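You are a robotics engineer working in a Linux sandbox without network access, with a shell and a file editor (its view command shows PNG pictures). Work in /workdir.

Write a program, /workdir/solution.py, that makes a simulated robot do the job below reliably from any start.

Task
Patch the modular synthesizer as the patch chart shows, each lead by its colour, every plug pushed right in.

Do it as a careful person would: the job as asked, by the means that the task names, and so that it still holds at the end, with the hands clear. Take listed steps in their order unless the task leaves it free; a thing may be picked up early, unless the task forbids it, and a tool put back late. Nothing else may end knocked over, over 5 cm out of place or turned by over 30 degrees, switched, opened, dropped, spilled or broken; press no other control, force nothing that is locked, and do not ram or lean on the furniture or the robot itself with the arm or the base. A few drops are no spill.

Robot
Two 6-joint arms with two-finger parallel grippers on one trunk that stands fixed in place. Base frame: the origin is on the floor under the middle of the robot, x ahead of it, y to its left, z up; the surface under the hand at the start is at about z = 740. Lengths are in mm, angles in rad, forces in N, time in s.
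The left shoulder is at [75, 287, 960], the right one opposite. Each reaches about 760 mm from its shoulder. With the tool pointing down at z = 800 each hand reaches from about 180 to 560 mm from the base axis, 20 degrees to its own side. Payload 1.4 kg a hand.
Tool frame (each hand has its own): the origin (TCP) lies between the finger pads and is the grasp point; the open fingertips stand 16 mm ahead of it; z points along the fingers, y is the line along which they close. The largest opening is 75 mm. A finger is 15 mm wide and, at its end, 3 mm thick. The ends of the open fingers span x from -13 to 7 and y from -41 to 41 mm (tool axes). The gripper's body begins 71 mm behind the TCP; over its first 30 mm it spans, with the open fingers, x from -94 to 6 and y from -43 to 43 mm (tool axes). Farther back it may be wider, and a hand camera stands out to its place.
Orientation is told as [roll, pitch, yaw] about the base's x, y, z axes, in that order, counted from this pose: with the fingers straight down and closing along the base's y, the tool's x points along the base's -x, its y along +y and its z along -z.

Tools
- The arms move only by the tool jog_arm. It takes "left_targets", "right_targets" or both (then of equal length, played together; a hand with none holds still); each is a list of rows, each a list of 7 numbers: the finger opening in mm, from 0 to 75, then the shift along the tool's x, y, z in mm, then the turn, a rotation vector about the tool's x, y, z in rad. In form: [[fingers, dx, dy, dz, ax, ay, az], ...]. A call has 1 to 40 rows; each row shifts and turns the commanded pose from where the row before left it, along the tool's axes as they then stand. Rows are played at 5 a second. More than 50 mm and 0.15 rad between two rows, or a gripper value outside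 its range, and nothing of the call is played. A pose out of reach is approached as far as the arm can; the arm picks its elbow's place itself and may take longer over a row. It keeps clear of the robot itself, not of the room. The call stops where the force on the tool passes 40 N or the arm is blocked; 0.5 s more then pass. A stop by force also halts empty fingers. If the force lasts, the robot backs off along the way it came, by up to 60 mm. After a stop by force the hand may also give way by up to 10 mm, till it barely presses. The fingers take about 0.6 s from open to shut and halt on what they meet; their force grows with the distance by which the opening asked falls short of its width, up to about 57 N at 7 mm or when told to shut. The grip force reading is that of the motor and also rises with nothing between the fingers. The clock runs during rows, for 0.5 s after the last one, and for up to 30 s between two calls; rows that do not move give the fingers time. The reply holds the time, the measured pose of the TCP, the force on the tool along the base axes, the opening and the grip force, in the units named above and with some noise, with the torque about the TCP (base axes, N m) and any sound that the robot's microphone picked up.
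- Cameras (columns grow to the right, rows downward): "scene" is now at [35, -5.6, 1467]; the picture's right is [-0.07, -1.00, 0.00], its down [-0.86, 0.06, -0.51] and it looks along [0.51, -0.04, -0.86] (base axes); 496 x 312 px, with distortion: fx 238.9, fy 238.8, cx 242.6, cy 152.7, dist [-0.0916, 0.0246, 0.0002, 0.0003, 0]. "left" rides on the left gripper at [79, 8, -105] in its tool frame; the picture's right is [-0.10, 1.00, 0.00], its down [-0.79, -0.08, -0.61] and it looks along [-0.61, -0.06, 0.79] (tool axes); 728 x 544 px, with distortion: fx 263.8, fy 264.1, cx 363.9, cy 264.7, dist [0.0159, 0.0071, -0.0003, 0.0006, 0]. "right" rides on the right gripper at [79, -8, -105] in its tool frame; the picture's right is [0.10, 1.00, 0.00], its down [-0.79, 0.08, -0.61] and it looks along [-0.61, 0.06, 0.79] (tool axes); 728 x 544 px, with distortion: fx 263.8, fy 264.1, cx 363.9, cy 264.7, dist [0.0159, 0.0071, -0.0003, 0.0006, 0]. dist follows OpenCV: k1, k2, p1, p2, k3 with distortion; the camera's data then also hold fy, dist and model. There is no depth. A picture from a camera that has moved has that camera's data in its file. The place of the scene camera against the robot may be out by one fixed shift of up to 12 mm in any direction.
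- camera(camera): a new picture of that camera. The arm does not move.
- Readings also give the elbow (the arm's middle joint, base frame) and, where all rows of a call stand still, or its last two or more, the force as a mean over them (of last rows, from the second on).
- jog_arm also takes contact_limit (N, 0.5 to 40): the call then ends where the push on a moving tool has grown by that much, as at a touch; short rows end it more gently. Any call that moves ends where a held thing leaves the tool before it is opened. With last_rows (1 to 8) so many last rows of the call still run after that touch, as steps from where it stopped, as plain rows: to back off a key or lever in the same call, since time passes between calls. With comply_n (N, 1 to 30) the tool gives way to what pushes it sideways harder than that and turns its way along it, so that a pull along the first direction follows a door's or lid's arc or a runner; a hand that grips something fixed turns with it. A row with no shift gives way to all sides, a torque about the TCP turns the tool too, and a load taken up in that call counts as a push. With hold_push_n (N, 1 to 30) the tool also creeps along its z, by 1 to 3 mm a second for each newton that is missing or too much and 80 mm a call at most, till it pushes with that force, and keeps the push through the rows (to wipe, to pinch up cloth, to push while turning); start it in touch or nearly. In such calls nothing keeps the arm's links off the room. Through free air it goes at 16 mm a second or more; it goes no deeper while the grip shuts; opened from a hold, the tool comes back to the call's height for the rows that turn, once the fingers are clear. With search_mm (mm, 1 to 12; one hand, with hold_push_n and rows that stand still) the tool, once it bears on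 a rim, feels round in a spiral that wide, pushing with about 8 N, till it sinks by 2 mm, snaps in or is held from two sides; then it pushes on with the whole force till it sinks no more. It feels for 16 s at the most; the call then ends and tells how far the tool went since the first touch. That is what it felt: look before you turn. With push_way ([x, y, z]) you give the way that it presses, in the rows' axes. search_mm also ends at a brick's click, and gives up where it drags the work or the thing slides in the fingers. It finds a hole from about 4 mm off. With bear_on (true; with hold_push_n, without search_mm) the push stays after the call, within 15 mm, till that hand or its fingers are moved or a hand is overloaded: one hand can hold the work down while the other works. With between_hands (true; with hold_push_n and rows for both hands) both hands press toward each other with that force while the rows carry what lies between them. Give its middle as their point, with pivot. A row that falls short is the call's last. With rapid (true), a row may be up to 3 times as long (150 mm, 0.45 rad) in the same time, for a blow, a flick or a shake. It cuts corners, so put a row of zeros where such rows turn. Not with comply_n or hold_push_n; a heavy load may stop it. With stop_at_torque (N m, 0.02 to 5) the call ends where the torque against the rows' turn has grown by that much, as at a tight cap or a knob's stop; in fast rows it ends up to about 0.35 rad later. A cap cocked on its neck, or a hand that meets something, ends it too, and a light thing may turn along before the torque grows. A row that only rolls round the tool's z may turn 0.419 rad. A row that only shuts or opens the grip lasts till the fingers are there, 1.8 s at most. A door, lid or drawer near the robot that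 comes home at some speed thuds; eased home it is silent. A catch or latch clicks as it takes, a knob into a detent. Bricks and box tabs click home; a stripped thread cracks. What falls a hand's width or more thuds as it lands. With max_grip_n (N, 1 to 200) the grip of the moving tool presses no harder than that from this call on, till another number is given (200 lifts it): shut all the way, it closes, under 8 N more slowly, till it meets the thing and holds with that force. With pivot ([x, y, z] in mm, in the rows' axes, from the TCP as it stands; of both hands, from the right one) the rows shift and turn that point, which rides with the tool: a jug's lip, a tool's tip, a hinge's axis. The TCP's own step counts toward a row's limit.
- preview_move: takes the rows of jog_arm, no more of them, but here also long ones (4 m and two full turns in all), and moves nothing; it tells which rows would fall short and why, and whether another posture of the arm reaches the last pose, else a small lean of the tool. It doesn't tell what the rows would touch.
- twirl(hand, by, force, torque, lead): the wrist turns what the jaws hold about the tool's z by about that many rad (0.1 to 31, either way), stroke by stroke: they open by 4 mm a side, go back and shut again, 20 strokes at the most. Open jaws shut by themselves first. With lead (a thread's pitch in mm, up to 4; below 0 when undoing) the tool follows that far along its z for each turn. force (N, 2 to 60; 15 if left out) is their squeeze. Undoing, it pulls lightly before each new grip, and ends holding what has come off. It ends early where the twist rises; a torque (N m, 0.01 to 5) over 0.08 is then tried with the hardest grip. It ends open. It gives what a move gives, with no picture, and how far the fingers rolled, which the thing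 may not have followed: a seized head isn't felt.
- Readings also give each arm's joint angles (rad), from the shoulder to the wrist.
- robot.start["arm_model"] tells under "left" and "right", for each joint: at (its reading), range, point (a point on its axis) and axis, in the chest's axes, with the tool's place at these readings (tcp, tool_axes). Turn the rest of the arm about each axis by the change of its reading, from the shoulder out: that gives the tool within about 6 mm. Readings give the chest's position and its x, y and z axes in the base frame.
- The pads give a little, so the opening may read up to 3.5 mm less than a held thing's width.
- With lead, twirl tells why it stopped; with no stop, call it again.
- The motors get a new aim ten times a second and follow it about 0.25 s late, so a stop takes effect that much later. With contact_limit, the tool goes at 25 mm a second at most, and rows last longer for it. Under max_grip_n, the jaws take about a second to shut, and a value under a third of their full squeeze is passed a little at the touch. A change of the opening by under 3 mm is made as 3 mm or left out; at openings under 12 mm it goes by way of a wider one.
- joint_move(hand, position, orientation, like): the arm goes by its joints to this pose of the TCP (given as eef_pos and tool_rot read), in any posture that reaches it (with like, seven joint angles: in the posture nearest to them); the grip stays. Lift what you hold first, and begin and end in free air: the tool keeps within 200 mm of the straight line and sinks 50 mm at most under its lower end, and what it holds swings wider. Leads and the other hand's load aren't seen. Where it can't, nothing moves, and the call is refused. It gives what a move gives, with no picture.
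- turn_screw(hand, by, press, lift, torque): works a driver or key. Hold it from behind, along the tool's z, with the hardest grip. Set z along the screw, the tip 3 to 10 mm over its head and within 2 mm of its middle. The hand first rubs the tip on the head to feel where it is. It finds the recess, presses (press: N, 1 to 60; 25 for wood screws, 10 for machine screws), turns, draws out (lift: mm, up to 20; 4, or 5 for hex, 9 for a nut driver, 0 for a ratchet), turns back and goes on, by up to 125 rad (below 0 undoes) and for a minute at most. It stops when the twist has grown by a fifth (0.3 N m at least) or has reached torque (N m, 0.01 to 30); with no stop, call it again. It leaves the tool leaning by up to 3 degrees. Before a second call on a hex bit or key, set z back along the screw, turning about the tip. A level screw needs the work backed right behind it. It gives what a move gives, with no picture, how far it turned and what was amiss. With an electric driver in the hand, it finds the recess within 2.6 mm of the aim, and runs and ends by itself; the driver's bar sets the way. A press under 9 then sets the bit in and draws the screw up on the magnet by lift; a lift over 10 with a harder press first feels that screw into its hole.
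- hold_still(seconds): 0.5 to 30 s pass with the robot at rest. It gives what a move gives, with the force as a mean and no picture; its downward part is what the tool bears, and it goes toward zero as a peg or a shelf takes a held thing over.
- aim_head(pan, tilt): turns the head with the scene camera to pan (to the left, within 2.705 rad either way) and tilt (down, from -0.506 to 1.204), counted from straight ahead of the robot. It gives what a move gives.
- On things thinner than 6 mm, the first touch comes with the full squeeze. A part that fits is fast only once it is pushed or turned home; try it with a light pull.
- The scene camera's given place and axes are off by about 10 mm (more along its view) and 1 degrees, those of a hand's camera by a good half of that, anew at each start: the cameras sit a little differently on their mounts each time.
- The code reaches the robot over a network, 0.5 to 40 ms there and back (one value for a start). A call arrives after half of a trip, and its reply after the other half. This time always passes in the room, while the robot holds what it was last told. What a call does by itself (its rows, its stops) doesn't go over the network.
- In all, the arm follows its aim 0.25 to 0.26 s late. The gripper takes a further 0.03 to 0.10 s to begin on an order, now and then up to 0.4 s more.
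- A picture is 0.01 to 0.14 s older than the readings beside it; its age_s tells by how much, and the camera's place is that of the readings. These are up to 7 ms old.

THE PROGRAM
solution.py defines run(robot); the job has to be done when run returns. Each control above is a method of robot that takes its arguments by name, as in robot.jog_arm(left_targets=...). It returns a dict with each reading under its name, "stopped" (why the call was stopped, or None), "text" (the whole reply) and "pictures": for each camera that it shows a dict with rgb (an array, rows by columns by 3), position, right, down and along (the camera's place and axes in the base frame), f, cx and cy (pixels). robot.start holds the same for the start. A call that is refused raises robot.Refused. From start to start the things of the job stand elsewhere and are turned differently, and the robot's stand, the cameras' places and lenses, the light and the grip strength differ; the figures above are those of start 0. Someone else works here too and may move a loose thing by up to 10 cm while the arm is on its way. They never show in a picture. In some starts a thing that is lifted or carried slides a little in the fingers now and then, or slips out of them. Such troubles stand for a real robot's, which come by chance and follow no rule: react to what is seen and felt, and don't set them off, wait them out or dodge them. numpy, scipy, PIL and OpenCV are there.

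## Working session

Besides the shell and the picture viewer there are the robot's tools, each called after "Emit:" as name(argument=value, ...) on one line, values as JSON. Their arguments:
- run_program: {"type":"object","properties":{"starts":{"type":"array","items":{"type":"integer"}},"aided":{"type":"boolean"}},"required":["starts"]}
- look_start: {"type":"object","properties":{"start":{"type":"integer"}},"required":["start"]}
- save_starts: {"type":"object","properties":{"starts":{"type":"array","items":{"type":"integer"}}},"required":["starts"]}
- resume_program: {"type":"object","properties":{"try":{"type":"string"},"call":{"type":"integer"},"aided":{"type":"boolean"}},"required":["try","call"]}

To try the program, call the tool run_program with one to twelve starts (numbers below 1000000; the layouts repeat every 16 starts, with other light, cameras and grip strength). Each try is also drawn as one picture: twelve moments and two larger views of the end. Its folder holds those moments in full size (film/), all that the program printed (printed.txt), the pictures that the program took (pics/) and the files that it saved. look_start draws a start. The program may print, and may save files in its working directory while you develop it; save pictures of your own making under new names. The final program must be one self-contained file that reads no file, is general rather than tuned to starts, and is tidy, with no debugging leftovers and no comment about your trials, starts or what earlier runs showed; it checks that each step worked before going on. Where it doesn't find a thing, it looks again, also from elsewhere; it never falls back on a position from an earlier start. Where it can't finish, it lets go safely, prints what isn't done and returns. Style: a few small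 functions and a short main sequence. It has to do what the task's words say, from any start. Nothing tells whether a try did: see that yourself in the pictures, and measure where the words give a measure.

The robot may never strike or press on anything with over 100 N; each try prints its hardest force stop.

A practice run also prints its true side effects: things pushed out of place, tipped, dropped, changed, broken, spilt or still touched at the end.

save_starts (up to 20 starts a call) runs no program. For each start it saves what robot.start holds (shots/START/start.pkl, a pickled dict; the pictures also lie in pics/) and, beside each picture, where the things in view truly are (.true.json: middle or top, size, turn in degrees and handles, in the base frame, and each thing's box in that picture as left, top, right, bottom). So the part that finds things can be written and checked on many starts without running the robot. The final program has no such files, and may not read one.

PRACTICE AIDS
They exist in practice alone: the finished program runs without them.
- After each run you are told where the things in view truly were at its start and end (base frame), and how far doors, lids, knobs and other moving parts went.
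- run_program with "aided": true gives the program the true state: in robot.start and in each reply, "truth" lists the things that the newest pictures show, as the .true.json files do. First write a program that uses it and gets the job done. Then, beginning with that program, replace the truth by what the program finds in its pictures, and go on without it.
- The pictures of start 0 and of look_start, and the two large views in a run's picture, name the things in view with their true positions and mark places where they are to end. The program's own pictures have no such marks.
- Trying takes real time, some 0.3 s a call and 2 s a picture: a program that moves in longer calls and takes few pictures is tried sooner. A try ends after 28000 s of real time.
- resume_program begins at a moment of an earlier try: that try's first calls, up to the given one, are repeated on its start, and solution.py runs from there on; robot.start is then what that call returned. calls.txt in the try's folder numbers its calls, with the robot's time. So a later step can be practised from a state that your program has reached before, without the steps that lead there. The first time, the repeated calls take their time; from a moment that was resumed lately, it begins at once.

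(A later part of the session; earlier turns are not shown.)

View /workdir/v/a.png

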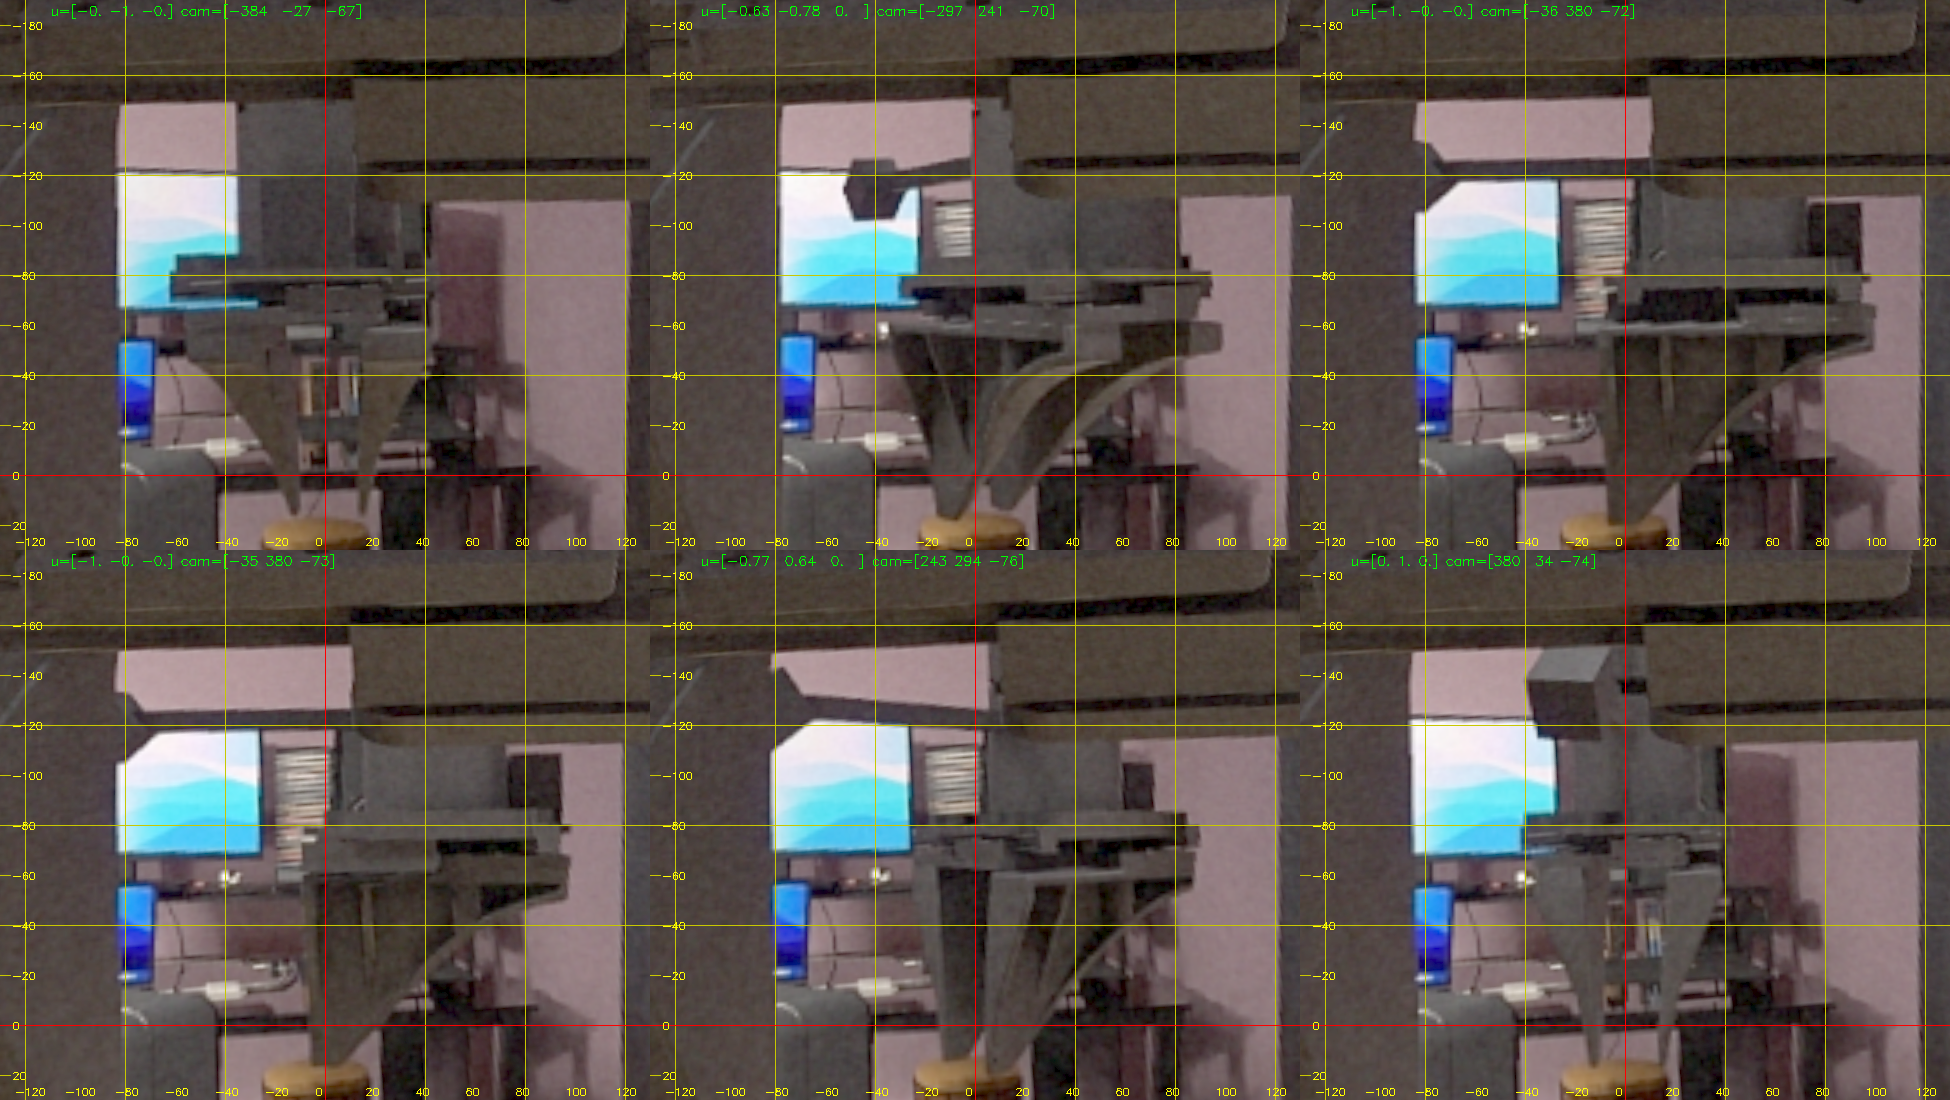

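```bash
cd /workdir && ls -la . dev runs && cat dev/kin.py dev/base.py
```

```text
.:
total 56
drwxr-xr-x  8 agent agent  4096 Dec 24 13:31 .
drwxr-xr-x 22 root  root   4096 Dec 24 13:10 ..
drwxr-xr-x  2 agent agent  4096 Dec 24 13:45 dev
drwxr-xr-x  2 agent agent  4096 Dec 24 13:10 pics
drwxr-xr-x 12 agent agent  4096 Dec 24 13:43 runs
drwxr-xr-x 18 agent agent  4096 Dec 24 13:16 shots
-rw-r--r--  1 agent agent 17898 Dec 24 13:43 solution.py
drwxr-xr-x  3 agent agent  4096 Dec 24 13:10 start0
drwxr-xr-x  2 agent agent  4096 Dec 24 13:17 v

dev:
total 2956
drwxr-xr-x 2 agent agent    4096 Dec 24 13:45 .
drwxr-xr-x 8 agent agent    4096 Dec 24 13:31 ..
-rw-r--r-- 1 agent agent    5281 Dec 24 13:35 arm.py
-rw-r--r-- 1 agent agent     691 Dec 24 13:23 base.py
-rw-r--r-- 1 agent agent 2945952 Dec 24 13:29 cal1.pkl
-rw-r--r-- 1 agent agent    2067 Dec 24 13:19 kin.py
-rw-r--r-- 1 agent agent    2968 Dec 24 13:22 m1.py
-rw-r--r-- 1 agent agent     990 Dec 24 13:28 m2.py
-rw-r--r-- 1 agent agent    1883 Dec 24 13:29 m3.py
-rw-r--r-- 1 agent agent    1007 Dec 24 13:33 m4.py
-rw-r--r-- 1 agent agent     462 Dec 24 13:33 m5.py
-rw-r--r-- 1 agent agent    1449 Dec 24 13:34 m6.py
-rw-r--r-- 1 agent agent     503 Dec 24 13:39 m7.py
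-rw-r--r-- 1 agent agent    1270 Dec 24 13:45 m8.py
-rw-r--r-- 1 agent agent    1082 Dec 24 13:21 mont.py
-rw-r--r-- 1 agent agent    6226 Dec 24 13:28 panel.py
-rw-r--r-- 1 agent agent    2325 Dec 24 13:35 plug.py
-rw-r--r-- 1 agent agent     644 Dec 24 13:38 t_head.py

runs:
total 48
drwxr-xr-x 12 agent agent 4096 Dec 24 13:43 .
drwxr-xr-x  8 agent agent 4096 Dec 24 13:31 ..
drwxr-xr-x  3 agent agent 4096 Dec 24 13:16 002_start1
drwxr-xr-x  4 agent agent 4096 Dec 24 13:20 003_start1
drwxr-xr-x  4 agent agent 4096 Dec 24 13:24 004_start1
drwxr-xr-x  4 agent agent 4096 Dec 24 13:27 005_start1
drwxr-xr-x  4 agent agent 4096 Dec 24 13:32 006_start1
drwxr-xr-x  4 agent agent 4096 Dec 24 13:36 007_start1
drwxr-xr-x  4 agent agent 4096 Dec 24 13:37 008_start1
drwxr-xr-x  4 agent agent 4096 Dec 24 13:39 009_start1
drwxr-xr-x  4 agent agent 4096 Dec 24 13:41 010_start1
drwxr-xr-x  4 agent agent 4096 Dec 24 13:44 011_start1
import numpy as np
from scipy.spatial.transform import Rotation as Rot
DOWN = np.diag([-1.0, 1.0, -1.0])
def unit(v):
    v=np.asarray(v,float); return v/np.linalg.norm(v)
def pose(R,p):
    T=np.eye(4); T[:3,:3]=R; T[:3,3]=p; return T
def inv(T):
    return pose(T[:3,:3].T,-T[:3,:3].T@T[:3,3])
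def rot(v): return Rot.from_rotvec(v).as_matrix()
def rotvec(R): return Rot.from_matrix(R).as_rotvec()
def read_pose(r,h):
    return pose(Rot.from_euler('xyz',r[h+'_tool_rot']).as_matrix()@DOWN, r[h+'_eef_pos'])
def cam_pose(p):
    R=np.array([p['right'],p['down'],p['along']]).T
    u,_,vt=np.linalg.svd(R)
    return pose(u@vt,p['position'])
class Kin:
    def __init__(s,start,h):
        m=start['arm_model'][h]; idx=[0,1,3,4,5,6]
        s.at=np.array(m['at'])[idx]; s.rng=np.array(m['range'])[idx]
        c=np.array(start['chest position'])
        s.pt=np.array(m['point'])[idx]+c; s.ax=np.array([unit(a) for a in np.array(m['axis'])[idx]])
        u,_,vt=np.linalg.svd(np.array(m['tool_axes']).T)
        s.T0=pose(u@vt,np.array(m['tcp'])+c)
        s.K=[np.array([[0,-a[2],a[1]],[a[2],0,-a[0]],[-a[1],a[0],0]]) for a in s.ax]
    def chain(s,q):
        R=np.eye(3);t=np.zeros(3);P=[];A=[]
        for i in range(6):
            P.append(R@s.pt[i]+t);A.append(R@s.ax[i])
            d=q[i]-s.at[i];K=s.K[i]
            Ri=np.eye(3)+np.sin(d)*K+(1-np.cos(d))*K@K
            t=t+R@(s.pt[i]-Ri@s.pt[i]);R=R@Ri
        return pose(R,t)@s.T0,np.array(P),np.array(A)
    def fk(s,q): return s.chain(q)[0]
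    def ik(s,T,q,margin=0.03,n=60):
        q=np.array(q,float)
        for _ in range(n):
            F,P,A=s.chain(q)
            e=np.r_[T[:3,3]-F[:3,3],200*rotvec(T[:3,:3]@F[:3,:3].T)]
            if np.linalg.norm(e)<0.05: break
            J=np.vstack([np.cross(A,F[:3,3]-P).T,200*A.T])
            d=np.linalg.solve(J.T@J+25*np.eye(6),J.T@e)
            d*=min(1,0.5/np.abs(d).max())
            q=np.clip(q+d,s.rng[:,0]+margin,s.rng[:,1]-margin)
        return q,np.linalg.norm(e)
def joints(r,h): return np.array(r[h+'_joint angles'])[[0,1,3,4,5,6]]
import pickle, os, time, cv2
np.set_printoptions(precision=2,suppress=True,linewidth=150)
LOG=[]
def rows_to(T0,T1,g,step=40,ang=0.12):
    n=int(max(1,np.ceil(np.linalg.norm(T1[:3,3]-T0[:3,3])/step),np.ceil(np.linalg.norm(rotvec(T0[:3,:3].T@T1[:3,:3]))/ang)))
    w=rotvec(T0[:3,:3].T@T1[:3,:3]); rows=[]; prev=T0
    for i in range(1,n+1):
        T=pose(T0[:3,:3]@rot(w*i/n),T0[:3,3]+(T1[:3,3]-T0[:3,3])*i/n)
        D=inv(prev)@T; rows.append([float(g),*map(float,D[:3,3]),*map(float,rotvec(D[:3,:3]))]); prev=T
    return rows
def tilt(az,t):
    "camera side looks back from heading az; tool leans t toward az (deg)"
    return rot([0,0,np.radians(az)])@rot([0,-np.radians(t),0])@DOWN
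```

```bash
cd /workdir && cat dev/panel.py dev/plug.py dev/arm.py dev/t_head.py
```

```text
import cv2
FRONT_ROW, BACK_ROW, HALF_DEPTH = -39.25, -1.25, 64.25
JACKS = np.array([(x, 160 - 80 * m + y, 0.0) for m in range(5) for x, y in ((FRONT_ROW, 20), (FRONT_ROW, -20), (BACK_ROW, 0))])

def apply(T, X): return np.asarray(X) @ T[:3, :3].T + T[:3, 3]

class View:
    def __init__(self, pic, T=None):
        self.K = np.array([[pic['f'], 0, pic['cx']], [0, pic['fy'], pic['cy']], [0, 0, 1]])
        self.dist = np.array(pic['dist'], float)
        self.rgb = pic['rgb']
        self.img = cv2.GaussianBlur(self.rgb.astype(np.float32), (0, 0), 0.7)
        self.log = np.log(self.img + 12)
        self.T = cam_pose(pic) if T is None else T
        self.free = np.ones(self.rgb.shape[:2], np.uint8)
    def pixels(self, Xc):
        z = np.maximum(Xc[..., 2], 1.0)
        x, y = Xc[..., 0] / z, Xc[..., 1] / z
        k1, k2, p1, p2, _ = self.dist
        r2 = np.minimum(x * x + y * y, 4.0)
        g = 1 + r2 * (k1 + k2 * r2)
        u = x * g + 2 * p1 * x * y + p2 * (r2 + 2 * x * x)
        v = y * g + 2 * p2 * x * y + p1 * (r2 + 2 * y * y)
        return np.stack([u * self.K[0, 0] + self.K[0, 2], v * self.K[1, 1] + self.K[1, 2]], -1)
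    def project(self, X, T=None):
        return self.pixels(apply(inv(self.T if T is None else T), X))
    def sample(self, img, uv):
        flat = uv.reshape(-1, uv.shape[-2], 2).astype(np.float32)
        out = cv2.remap(img, flat, None, cv2.INTER_LINEAR, borderMode=cv2.BORDER_CONSTANT)
        return out.reshape(uv.shape[:-1] + img.shape[2:])
    def seen(self, uv):
        return self.sample(self.free, uv) > 0

def panel_edges():
    """Points on the panel's edges: place, direction to the brighter side, colour channel."""
    rows = []
    for y, side in ((120, 1), (40, -1), (-40, 1), (-120, -1)):
        rows += [(x, y, 0, 0, side, 0, 0) for x in np.arange(-61, 62, 5)]
    for mid in (160, 0, -160):
        for y in mid + np.arange(-35, 36, 5):
            rows += [(-HALF_DEPTH, y, 0, 1, 0, 0, 2), (HALF_DEPTH, y, 0, -1, 0, 0, 2)]
    rows = np.array(rows, float)
    return rows[:, :3], rows[:, 3:6], rows[:, 6].astype(int)
EDGE_AT, EDGE_SIDE, EDGE_CHANNEL = panel_edges()

def nudged(T, d):
    return pose(rot(d[:3]) @ T[:3, :3], T[:3, 3] + d[3:])

def pixel_slopes(view, T, X):
    uv = view.project(X, T)
    return uv, np.stack([(view.project(X, nudged(T, d)) - uv) / 1e-4 for d in 1e-4 * np.eye(6)], -1)

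def edge_profiles(view, T, reach):
    uv, J = pixel_slopes(view, T, EDGE_AT)
    t = view.project(EDGE_AT + np.cross(EDGE_SIDE, [0, 0, 0.5]), T) - uv
    t /= np.linalg.norm(t, axis=1, keepdims=True) + 1e-9
    n = np.c_[-t[:, 1], t[:, 0]]
    n *= np.sign(((view.project(EDGE_AT + 0.5 * EDGE_SIDE, T) - uv) * n).sum(1))[:, None]
    s = np.arange(-reach - 2, reach + 2.1, 0.5)
    grid = uv[:, None] + s[None, :, None] * n[:, None]
    prof = sum(view.sample(view.log, grid + k * t[:, None]) for k in (-1.5, 0, 1.5)) / 3
    lin = np.exp(prof[np.arange(len(uv)), :, EDGE_CHANNEL])
    step = (lin[:, 6:-2] - lin[:, 2:-6]) / (lin[:, 8:] + lin[:, :-8] + 1e-6) * 2
    ok = view.seen(grid) & (apply(inv(T), EDGE_AT)[:, 2:] > 30)
    ok = ok[:, 8:] & ok[:, :-8]
    return np.where(ok, step, 0), np.einsum('ij,ijk->ik', n, J), ok[:, ok.shape[1] // 2]

def hole_centres(view, T):
    g = np.arange(-4, 4.01, 0.25)
    offs = np.stack([*np.meshgrid(g, g, indexing='ij'), np.zeros((len(g), len(g)))], -1)
    uv = view.project(JACKS[:, None, None] + offs, T)
    patch = view.sample(view.img, uv).max(-1)
    ring = np.linalg.norm(offs, axis=-1)
    out = np.full((len(JACKS), 2), np.nan)
    for i, p in enumerate(patch):
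        rim = np.percentile(p[ring > 3], 25); low = p[ring < 2.5].min()
        size = np.linalg.svd(np.array([uv[i, -1, 16] - uv[i, 0, 16], uv[i, 16, -1] - uv[i, 16, 0]]))[1][1]
        if view.seen(uv[i]).all() and low < 0.7 * rim and rim - low > 8 and size > 3.5:
            w = np.clip((low + rim) / 2 - p, 0, None) * (ring < 3.8)
            out[i] = (uv[i] * w[..., None]).sum((0, 1)) / w.sum()
    return out

def fit_panel(view, T0, turn=0.05, shift=12.0):
    rng = np.random.default_rng(0)
    sigma = np.repeat([turn, shift], 3)
    T, cov = T0, np.diag(sigma ** 2)
    for blur in (10, 7, 5, 3.5, 2.5, 1.5):
        step, J, ok = edge_profiles(view, T, 70)
        score = cv2.GaussianBlur(np.clip(step - 0.08, 0, 0.3).astype(np.float32), (0, 1), blur * 2)
        for _ in range(2):
            d = rng.multivariate_normal(np.zeros(6) if _ == 0 else mean, cov, 800)
            idx = np.clip(np.rint(2 * d @ J.T).astype(int) + 140, 0, 280)
            best = d[np.argsort(-score[np.arange(len(J)), idx].sum(1))[:60]]
            mean, cov = best.mean(0), 1.3 * np.cov(best.T) + 0.1 * cov
        T = nudged(T, mean)
    for reach in (5, 4, 3, 2, 2):
        step, J, ok = edge_profiles(view, T, reach + 1)
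        k = np.argmax(step[:, 2:-2], 1) + 2
        a, b, c = (step[np.arange(len(k)), k + i] for i in (-1, 0, 1))
        good = (b > 0.15) & (b >= a) & (b >= c) & (a > 0) & (c > 0)
        r = ((k + 0.5 * (a - c) / np.minimum(a - 2 * b + c, -1e-6)) / 2 - reach - 1)[good]
        A, w = J[good], np.ones(good.sum())
        if reach <= 3:
            holes = hole_centres(view, T); hit = ~np.isnan(holes[:, 0])
            uv, Jh = pixel_slopes(view, T, JACKS[hit])
            A, r, w = np.vstack([A, Jh.reshape(-1, 6)]), np.r_[r, (holes[hit] - uv).ravel()], np.r_[w, np.full(2 * hit.sum(), 8.0)]
        off = np.r_[rotvec(T[:3, :3] @ T0[:3, :3].T), T[:3, 3] - T0[:3, 3]]
        d = np.zeros(6)
        for _ in range(5):
            W = w / (1 + ((r - A @ d) / (0.25 * reach)) ** 2) ** 2
            H = A.T @ (A * W[:, None]) + np.diag(sigma ** -2.0)
            d = np.linalg.solve(H, A.T @ (W * r) - off / sigma ** 2)
        T = nudged(T, d)
    inl = np.abs(r - A @ d) < 0.8
    return T, inl[:good.sum()].sum(), ok.sum(), inl[good.sum():].reshape(-1, 2).all(1).sum(), np.linalg.inv(H)

def draw_panel(view, T, img=None):
    img = view.rgb[..., ::-1].copy() if img is None else img
    for p in np.vstack([view.project(EDGE_AT, T), view.project(JACKS, T)]):
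        if np.abs(p).max() < 2000: cv2.circle(img, tuple(np.rint(p * 8).astype(int)), 8, (0, 255, 0), -1, cv2.LINE_AA, 3)
    return img
TABLE, RADIUS = -46.0, 5.5
TINTS = {'red': (1.2, -0.17), 'yellow': (0.24, -1.6), 'blue': (-0.39, 0.56), 'green': (-0.8, -0.7), 'pink': (0.7, 0.33)}
BACKDROPS = [(0.22, -0.33), (0.08, -0.08), (-0.15, 0.25), (0.38, 0.1), (0.55, -0.35)]

def colour_map(view, colour):
    x = np.log(view.img + 6)
    c = np.stack([x[..., 0] - x[..., 1], x[..., 2] - x[..., 1]], -1)
    own = np.array(TINTS[colour], np.float32)
    out = np.ones(c.shape[:2], np.float32)
    for other in BACKDROPS + [t for k, t in TINTS.items() if k != colour]:
        d = own - np.array(other, np.float32)
        out = np.minimum(out, (c - np.array(other, np.float32)) @ (d / (d @ d)))
    return np.clip((out - 0.15) / 0.6, 0, 1) * (view.img.max(-1) > 30)

def outline():
    """Probe points round a plug: along it, across it, toward the rim, weight."""
    rows = [(s, k * t, 0, w) for s in (-11, -7, -3, 1, 5, 9, 11.5) for k in (-1, 1) for t, w in ((4.3, 1), (6.7, -1))]
    rows += [(s, t, np.sqrt(30 - t * t), w) for t in (-3, 0, 3) for s, w in ((11.8, 1), (14.2, -1))]
    rows += [(s, 0, 0, 1) for s in (-8, 0, 8, -16, -21, -27)] + [(s, t, 0, -1) for s in (-17, -22) for t in (-5.7, 5.7)] + [(s, 0, 0, -1) for s in (20, 24)]
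    return np.array(rows, float)
PROBES = outline()

def plug_score(view, cmap, c, a):
    v = c - view.T[:3, 3]
    n = np.cross(a, v); n /= np.linalg.norm(n, axis=-1, keepdims=True)
    m = np.cross(n, a) * -np.sign((a * v).sum(-1, keepdims=True))
    X = c[:, None] + PROBES[:, :3] @ np.stack([a, n, m], 1)
    return view.sample(cmap, view.project(X)) @ PROBES[:, 3] / PROBES[:, 3].clip(0).sum()

def cem(score, mean, sigma, rounds=8, n=300):
    rng = np.random.default_rng(0); cov = np.diag(np.square(sigma))
    for _ in range(rounds):
        x = rng.multivariate_normal(mean, cov, n); s = score(x)
        best = x[np.argsort(-s)[:n // 10]]
        mean, cov = best.mean(0), np.cov(best.T) * 1.2 + 0.1 * cov
    return mean, float(score(mean[None])[0])

def flat(x): return np.c_[x[:, :2], np.full(len(x), TABLE + RADIUS)], np.c_[np.cos(x[:, 2]), np.sin(x[:, 2]), np.zeros(len(x))]
def fit_flat(view, colour, c, heading, spread=6):
    cm = colour_map(view, colour)
    x, s = cem(lambda x: plug_score(view, cm, *flat(x)), np.r_[c[:2], heading], [spread, spread, 0.2], n=600)
    return flat(x[None])[0][0], x[2], s
def link_torques(P, A, F):
    coms = [(1, (P[1] + P[2]) / 2, 1.47), (2, (P[2] + P[3]) / 2, 1.0), (3, (P[3] + P[4]) / 2, 0.47), (4, (P[4] + P[5]) / 2, 0.4), (5, apply(F, [-30, 0, -95]), 0.75)]
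    return np.array([sum(m * 9.81e-3 * np.cross(c - P[j], [0, 0, -1]) @ A[j] for l, c, m in coms if l >= j) for j in range(6)])
TIP = np.array([0.0, 0, 12])
class Arm:
    def __init__(s, robot, h):
        s.robot, s.h = robot, h
        s.kin = Kin(robot.start, h); s.r = robot.start
        s.cmd = read_pose(s.r, h); s.gap = 75.0
        s.mount0 = inv(s.cmd) @ cam_pose(s.r['pictures'][h])
        s.x = np.zeros(16)
        s.P = np.diag(np.r_[0.012, 0.015, 0.02, 0.03, 0.03, 0.03, [0.012] * 3, [4.0] * 3, 0.02, 12, 12, 5] ** 2)
        s.S0 = np.eye(4); s.pics = []
    @property
    def q(s): return joints(s.r, s.h)
    def panel(s, x=None):
        x = s.x if x is None else x
        return s.S0 @ pose(rot([0, 0, x[12]]), x[13:16])
    def mount(s, x=None):
        x = s.x if x is None else x
        return s.mount0 @ pose(rot(x[6:9]), x[9:12])
    def tool(s, q=None, x=None):
        x = s.x if x is None else x
        return inv(s.panel(x)) @ s.kin.fk((s.q if q is None else q) + x[:6])
    def cam(s, x=None): return s.tool(None, x) @ s.mount(x)
    def update(s, residual, R):
        x = s.x.copy()
        for _ in range(3):
            r = residual(x); H = np.stack([(r - residual(x + d)) / 1e-5 for d in 1e-5 * np.eye(len(x))], 1)
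            K = s.P @ H.T @ np.linalg.inv(H @ s.P @ H.T + R)
            x = s.x + K @ (r + H @ (x - s.x))
        s.x, s.P = x, s.P - K @ H @ s.P
    def look(s, turn=0.02, shift=5.0, learn=True):
        rp = s.robot.camera(camera=s.h); s.rp = rp
        v = View(rp['pictures'][s.h], s.cam()); v.free[370:, 120:590] = 0
        for tri in ([(292,218),(120,378),(280,378)],[(444,230),(436,410),(590,378)]) if s.h=='right' else ([(292,245),(165,385),(298,420)],[(436,233),(590,385),(450,385)]):
            if s.gap > 70: cv2.fillPoly(v.free,[np.array(tri)],0)
        T, n, m, nh, cov = fit_panel(v, v.T, turn, shift)
        res = lambda x: (lambda C: np.r_[rotvec(T[:3, :3] @ C[:3, :3].T), T[:3, 3] - C[:3, 3]])(s.cam(x))
        ok = n > 0.55 * m and n > 40 and np.linalg.norm(res(s.x)[3:]) < 2.5 * shift and (nh > 2 or shift < 7)
        print(' look', s.h, n, m, nh, res(s.x) * np.repeat([57.3, 1], 3), ok)
        LOG.append(('look', s.h, s.r, rp, s.cam(), T, ok, s.x.copy()))
        if ok:
            if learn: s.update(res, cov + np.diag(np.repeat([0.004, 0.8], 3) ** 2))
            v.T = T
        v.ok = ok
        return v
    def jog(s, rows, **kw):
        for i in range(0, len(rows), 40): s.r = s.robot.jog_arm(**{s.h + '_targets': rows[i:i + 40]}, **kw)
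        if s.r['stopped']: print('STOPPED', s.r['stopped'])
        return s.r
    def raw(s, T, gap=None, step=40, **kw):
        s.gap = s.gap if gap is None else gap
        s.jog(rows_to(s.cmd, T, s.gap, step), **kw); s.cmd = T
        LOG.append(('move', s.h, s.r, s.kin.ik(T, s.q, 0)[0]))
        if 'out of reach' in s.r['text']: print([l for l in s.r['text'].split('\n') if 'reach' in l])
        if s.r['stopped'] or 'out of reach' in s.r['text']: s.cmd = read_pose(s.r, s.h)
    def nominal(s, T):
        q, e = s.kin.ik(s.panel() @ T, s.q + s.x[:6], 0.0)
        if e > 1: print('IK FAIL', e)
        return s.kin.fk(q - s.x[:6])
    def go(s, T, gap=None, **kw): s.raw(s.nominal(T), gap, **kw)
    def settle(s, T, tol=0.7, n=6):
        N = s.nominal(T)
        for i in range(n):
            M = read_pose(s.r, s.h); e = apply(N, TIP) - apply(M, TIP); w = rotvec(N[:3, :3] @ M[:3, :3].T)
            if np.linalg.norm(e) < tol and np.linalg.norm(w) < 0.01: break
            s.raw(pose(rot(0.8 * w) @ s.cmd[:3, :3], s.cmd[:3, 3] + 0.8 * (N[:3, 3] - M[:3, 3])))
        M = read_pose(s.r, s.h)
        print(' settle', i, apply(N, TIP) - apply(M, TIP))
    def calibrate(s):
        side = 1 if s.h == 'left' else -1
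        for i, (az, t, y, d) in enumerate([(-20, 25, 30, 280), (-50, 20, 60, 250), (20, 15, 120, 240), (-10, 50, 40, 220), (-45, 55, -60, 220), (20, 45, 120, 220), (-75, 5, 100, 220), (0, 58, 0, 170)]):
            R = tilt(az * side, t); C = R @ s.mount()[:3, :3]
            cp = np.array([-20, y * side, 0]) - d * C @ unit([0, -0.45 - t / 150, 1])
            T = pose(R, cp - R @ s.mount()[:3, 3]); T[2, 3] = max(T[2, 3], 70)
            s.go(T, 75); v = s.look(*((0.05, 12) if i < 3 else (0.025, 7))); s.pics.append(v.img)
    def find_tips(s):
        g = np.percentile(s.pics, 80, axis=0).max(-1); v = View(s.rp['pictures'][s.h], s.mount())
        X = np.array([[5, -38.7, 16], [5, 38.7, 16]]); seen = []
        for u, w in np.rint(v.project(X)).astype(int):
            win = g[w - 25:w + 25, u - 25:u + 25]; lab = cv2.connectedComponents((win < (np.percentile(win[-10:], 20) + np.percentile(win[:10], 30)) / 2).astype(np.uint8))[1]
            ys, xs = np.nonzero(lab == np.bincount(lab[-1])[1:].argmax() + 1)
            seen.append([xs[ys <= ys.min() + 2].mean() + u - 25, ys.min() + w - 25 - 0.3])
        print('tips', seen, v.project(X))
        s.update(lambda x: (np.array(seen) - v.project(X, s.mount(x))).ravel(), 0.5 * np.eye(4))
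def truth(r, name):
    return [t for t in r['truth'] if name in t['name']]
THETA=58
HOLD=np.array([-1,0,11.0])
def tr(r,name='red plug'):
    return [(np.round(np.array(t['centre'])-[521,-94,786]).tolist(),t['yaw'],t['tilt']) for t in truth(r,name)]
def at(R,p,point=HOLD): return pose(R,np.array(p)-R@point)
def extra(r): return [l for l in r['text'].split('\n') if not l.startswith(('left_','right_','chest','head','time','right joints'))]
def restore(robot):
    start,_,x,P,cmd=pickle.load(open('/workdir/runs/007_start1/log.pkl','rb'))
    r0=robot.start; robot.start=start
    a=Arm(robot,'right'); a.x,a.P,a.cmd,a.gap=x,P,cmd,0; a.S0=pose(np.eye(3),[521,-94,786]); a.r=robot.hold_still(seconds=0.5)
    return a
```

View /workdir/start0/pics/000_scene.png

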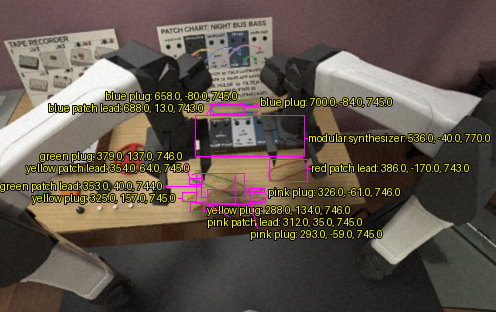

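```bash
cd /workdir && for d in 003 004 005 006 007 010 011; do echo $d; ls runs/${d}_start1/pics | tr '\n' ' ' | cut -c1-600; echo; done; cat dev/mont.py; cat shots/1/pics/*scene*.true.json | head -c 3000
```

```text
003
000_left.json 000_left.png 000_right.json 000_right.png 000_scene.json 000_scene.png 003_scene.json 003_scene.png 005_right.json 005_right.png 007_right.json 007_right.png 009_right.json 009_right.png 012_right.json 012_right.png 014_right.json 014_right.png 016_right.json 016_right.png 019_right.json 019_right.png 021_right.json 021_right.png 023_right.json 023_right.png 027_left.json 027_left.png 029_left.json 029_left.png 031_left.json 031_left.png 034_left.json 034_left.png 036_left.json 036_left.png 

004
000_left.json 000_left.png 000_right.json 000_right.png 000_scene.json 000_scene.png 004_scene.json 004_scene.png 

005
000_left.json 000_left.png 000_right.json 000_right.png 000_scene.json 000_scene.png 004_scene.json 004_scene.png 006_right.json 006_right.png 009_right.json 009_right.png 011_right.json 011_right.png 015_right.json 015_right.png 017_right.json 017_right.png 019_right.json 019_right.png 022_right.json 022_right.png 025_right.json 025_right.png 027_right.json 027_right.png 030_right.json 030_right.png 032_right.json 032_right.png 035_right.json 035_right.png 037_right.json 037_right.png 040_right.json 040_right.png 042_right.json 042_right.png 045_right.json 045_right.png 047_right.json 047_rig

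006
000_left.json 000_left.png 000_right.json 000_right.png 000_scene.json 000_scene.png 006_left.json 006_left.png 008_left.json 008_left.png 010_left.json 010_left.png 013_left.json 013_left.png 015_left.json 015_left.png 017_left.json 017_left.png 020_left.json 020_left.png 022_left.json 022_left.png 025_right.json 025_right.png 028_right.json 028_right.png 030_right.json 030_right.png 033_right.json 033_right.png 035_right.json 035_right.png 037_right.json 037_right.png 040_right.json 040_right.png 042_right.json 042_right.png 051_right.json 051_right.png 059_right.json 059_right.png 068_right

007
000_left.json 000_left.png 000_right.json 000_right.png 000_scene.json 000_scene.png 006_right.json 006_right.png 008_right.json 008_right.png 010_right.json 010_right.png 013_right.json 013_right.png 015_right.json 015_right.png 017_right.json 017_right.png 020_right.json 020_right.png 022_right.json 022_right.png 025_right.json 025_right.png 028_right.json 028_right.png 037_right.json 037_right.png 047_right.json 047_right.png 049_right.json 049_right.png 051_right.json 051_right.png 054_right.json 054_right.png 055_scene.json 055_scene.png 057_right.json 057_right.png 058_scene.json 058_sce

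010
070_scene.json 070_scene.png 079_right.json 079_right.png 081_right.json 081_right.png 083_right.json 083_right.png 085_right.json 085_right.png 088_right.json 088_right.png 090_right.json 090_right.png 092_right.json 092_right.png 095_right.json 095_right.png 098_right.json 098_right.png 101_right.json 101_right.png 104_right.json 104_right.png 106_right.json 106_right.png 109_right.json 109_right.png 111_right.json 111_right.png 113_right.json 113_right.png 115_scene.json 115_scene.png 

011
000_left.json 000_left.png 000_right.json 000_right.png 000_scene.json 000_scene.png 005_left.json 005_left.png 007_left.json 007_left.png 010_left.json 010_left.png 012_left.json 012_left.png 014_left.json 014_left.png 017_left.json 017_left.png 019_left.json 019_left.png 022_left.json 022_left.png 026_right.json 026_right.png 028_right.json 028_right.png 030_right.json 030_right.png 033_right.json 033_right.png 035_right.json 035_right.png 037_right.json 037_right.png 040_right.json 040_right.png 042_right.json 042_right.png 048_left.json 048_left.png 050_left.json 050_left.png 052_left.json

import sys,cv2,numpy as np
def mont(files,out,cols=3,scale=1.0,crop=None,label=True):
    ims=[]
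    for f in files:
        a=cv2.imread(f) if isinstance(f,str) else f
        if crop: a=a[crop[1]:crop[3],crop[0]:crop[2]]
        a=cv2.resize(a,None,fx=scale,fy=scale,interpolation=cv2.INTER_CUBIC if scale>1 else cv2.INTER_AREA)
        if label and isinstance(f,str): cv2.putText(a,f.split('/')[-1],(3,14),0,0.5,(0,255,255),1)
        ims.append(a)
    H=max(a.shape[0] for a in ims);W=max(a.shape[1] for a in ims)
    ims=[cv2.copyMakeBorder(a,0,H-a.shape[0],0,W-a.shape[1],0) for a in ims]
    while len(ims)%cols: ims.append(np.zeros_like(ims[0]))
    cv2.imwrite(out,np.vstack([np.hstack(ims[i:i+cols]) for i in range(0,len(ims),cols)]))
if __name__=='__main__':
    import argparse
    p=argparse.ArgumentParser();p.add_argument('files',nargs='+');p.add_argument('-o',default='/workdir/v/a.png');p.add_argument('-c',type=int,default=2);p.add_argument('-s',type=float,default=1);p.add_argument('--crop',type=int,nargs=4)
    a=p.parse_args();mont(a.files,a.o,a.c,a.s,a.crop)
{"time_s": 0.0, "things": [{"name": "red patch lead", "centre": [388.0, -167.0, 743.0], "corners": [[365.0, -238.0, 745.0], [407.0, -239.0, 745.0], [404.0, -113.0, 742.0], [373.0, -111.0, 742.0]], "top_z": 745.0, "box": [229, 121, 269, 142]}, {"name": "red plug", "centre": [406.0, -262.0, 745.0], "size": [11.0, 11.0, 50.0], "yaw": 178.0, "tilt": 90, "foot_top_z": [740.0, 751.0], "box": [264, 118, 277, 123]}, {"name": "red plug", "centre": [364.0, -261.0, 745.0], "size": [11.0, 11.0, 50.0], "yaw": 178.0, "tilt": 90, "foot_top_z": [740.0, 751.0], "box": [268, 129, 282, 133]}, {"name": "yellow patch lead", "centre": [347.0, -24.0, 743.0], "corners": [[350.0, -82.0, 742.0], [383.0, 41.0, 745.0], [343.0, 51.0, 745.0], [317.0, -70.0, 742.0]], "top_z": 745.0, "box": [188, 147, 229, 163]}, {"name": "yellow plug",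 "centre": [348.0, 73.0, 745.0], "size": [11.0, 11.0, 50.0], "yaw": -14.0, "tilt": 90, "foot_top_z": [740.0, 751.0], "box": [173, 161, 188, 165]}, {"name": "yellow plug", "centre": [389.0, 63.0, 745.0], "size": [11.0, 11.0, 50.0], "yaw": -14.0, "tilt": 90, "foot_top_z": [740.0, 751.0], "box": [173, 149, 188, 153]}, {"name": "blue patch lead", "centre": [624.0, -79.0, 743.0], "corners": [[631.0, -154.0, 745.0], [670.0, -138.0, 745.0], [620.0, -20.0, 742.0], [588.0, -34.0, 742.0]], "top_z": 745.0, "box": [190, 74, 223, 90]}, {"name": "blue plug", "centre": [678.0, -160.0, 745.0], "size": [11.0, 11.0, 50.0], "yaw": -158.0, "tilt": 90, "foot_top_z": [740.0, 751.0], "box": [216, 68, 226, 75]}, {"name": "blue plug", "centre": [639.0, -175.0, 745.0], "size": [11.0, 11.0, 50.0], "yaw": -158.0, "tilt": 90, "foot_top_z": [740.0, 751.0]}, {"name": "green patch lead", "centre": [443.0, 138.0, 765.0], "corners": [[402.0, 112.0, 799.0], [510.0, 166.0, 745.0], [475.0, 188.0, 745.0], [387.0, 122.0, 777.0]], "top_z": 803.0, "box": [139, 129, 161, 154]}, {"name": "green plug", "centre": [487.0, 208.0, 745.0], "size": [11.0, 11.0, 50.0], "yaw": -32.0, "tilt": 90, "foot_top_z": [739.0, 752.0], "box": [127, 136, 140, 140]}, {"name": "green plug", "centre": [522.0, 185.0, 745.0], "size": [11.0, 11.0, 50.0], "yaw": -32.0, "tilt": 90, "foot_top_z": [739.0, 752.0], "box": [132, 125, 145, 131]}, {"name": "pink patch lead", "centre": [288.0, -70.0, 743.0], "corners": [[269.0, -142.0, 745.0], [311.0, -141.0, 745.0], [303.0, -12.0, 742.0], [269.0, -15.0, 742.0]], "top_z": 745.0, "box": [209, 154, 252, 179]}, {"name": "pink plug", "centre": [312.0, -164.0, 745.0], "size": [11.0, 11.0, 50.0], "yaw": -177.0, "tilt": 90, "foot_top_z": [740.0, 751.0], "box": [246, 148, 261, 154]}, {"name": "pink plug", "centre":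 [270.0, -165.0, 745.0], "size": [11.0, 11.0, 50.0], "yaw": -178.0, "tilt": 90, "foot_top_z": [740.0, 751.0], "box": [251, 160, 266, 166]}, {"name": "speed knob", "centre": [308.0, 465.0, 748.0], "size": [22.0, 22.0, 16.0], "yaw": -40.0, "tilt": 0, "foot_top_z": [740.0, 756.0], "box": [54, 208, 64, 216]}]}
```

```bash
cd /workdir && python3 - <<'E'
import json,glob,numpy as np
for s in range(16):
    seen={}
    for f in glob.glob(f'shots/{s}/pics/*.true.json'):
        d=json.load(open(f))
        d=d if isinstance(d,list) else d.get('things',d)
        for t in d:
            c=t.get('centre',t.get('top'))
            seen[(t['name'],tuple(np.round(c)))]=t
    print('--',s,[ (k[1],t['yaw']) for k,t in seen.items() if 'synth' in k[0]])
    for col in ['red','yellow','blue','green','pink']:
        print('   ',col,[ (tuple(int(x) for x in k[1]),t['yaw'],t.get('tilt')) for k,t in seen.items() if col+' plug' in k[0]], [(tuple(int(x) for x in k[1]),t['size']) for k,t in seen.items() if col+' patch' in k[0]])
E
```

```text
-- 0 [((np.float64(536.0), np.float64(-40.0), np.float64(770.0)), -91.0)]Traceback (most recent call last):
  File "<stdin>", line 12, in <module>
KeyError: 'size'
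```

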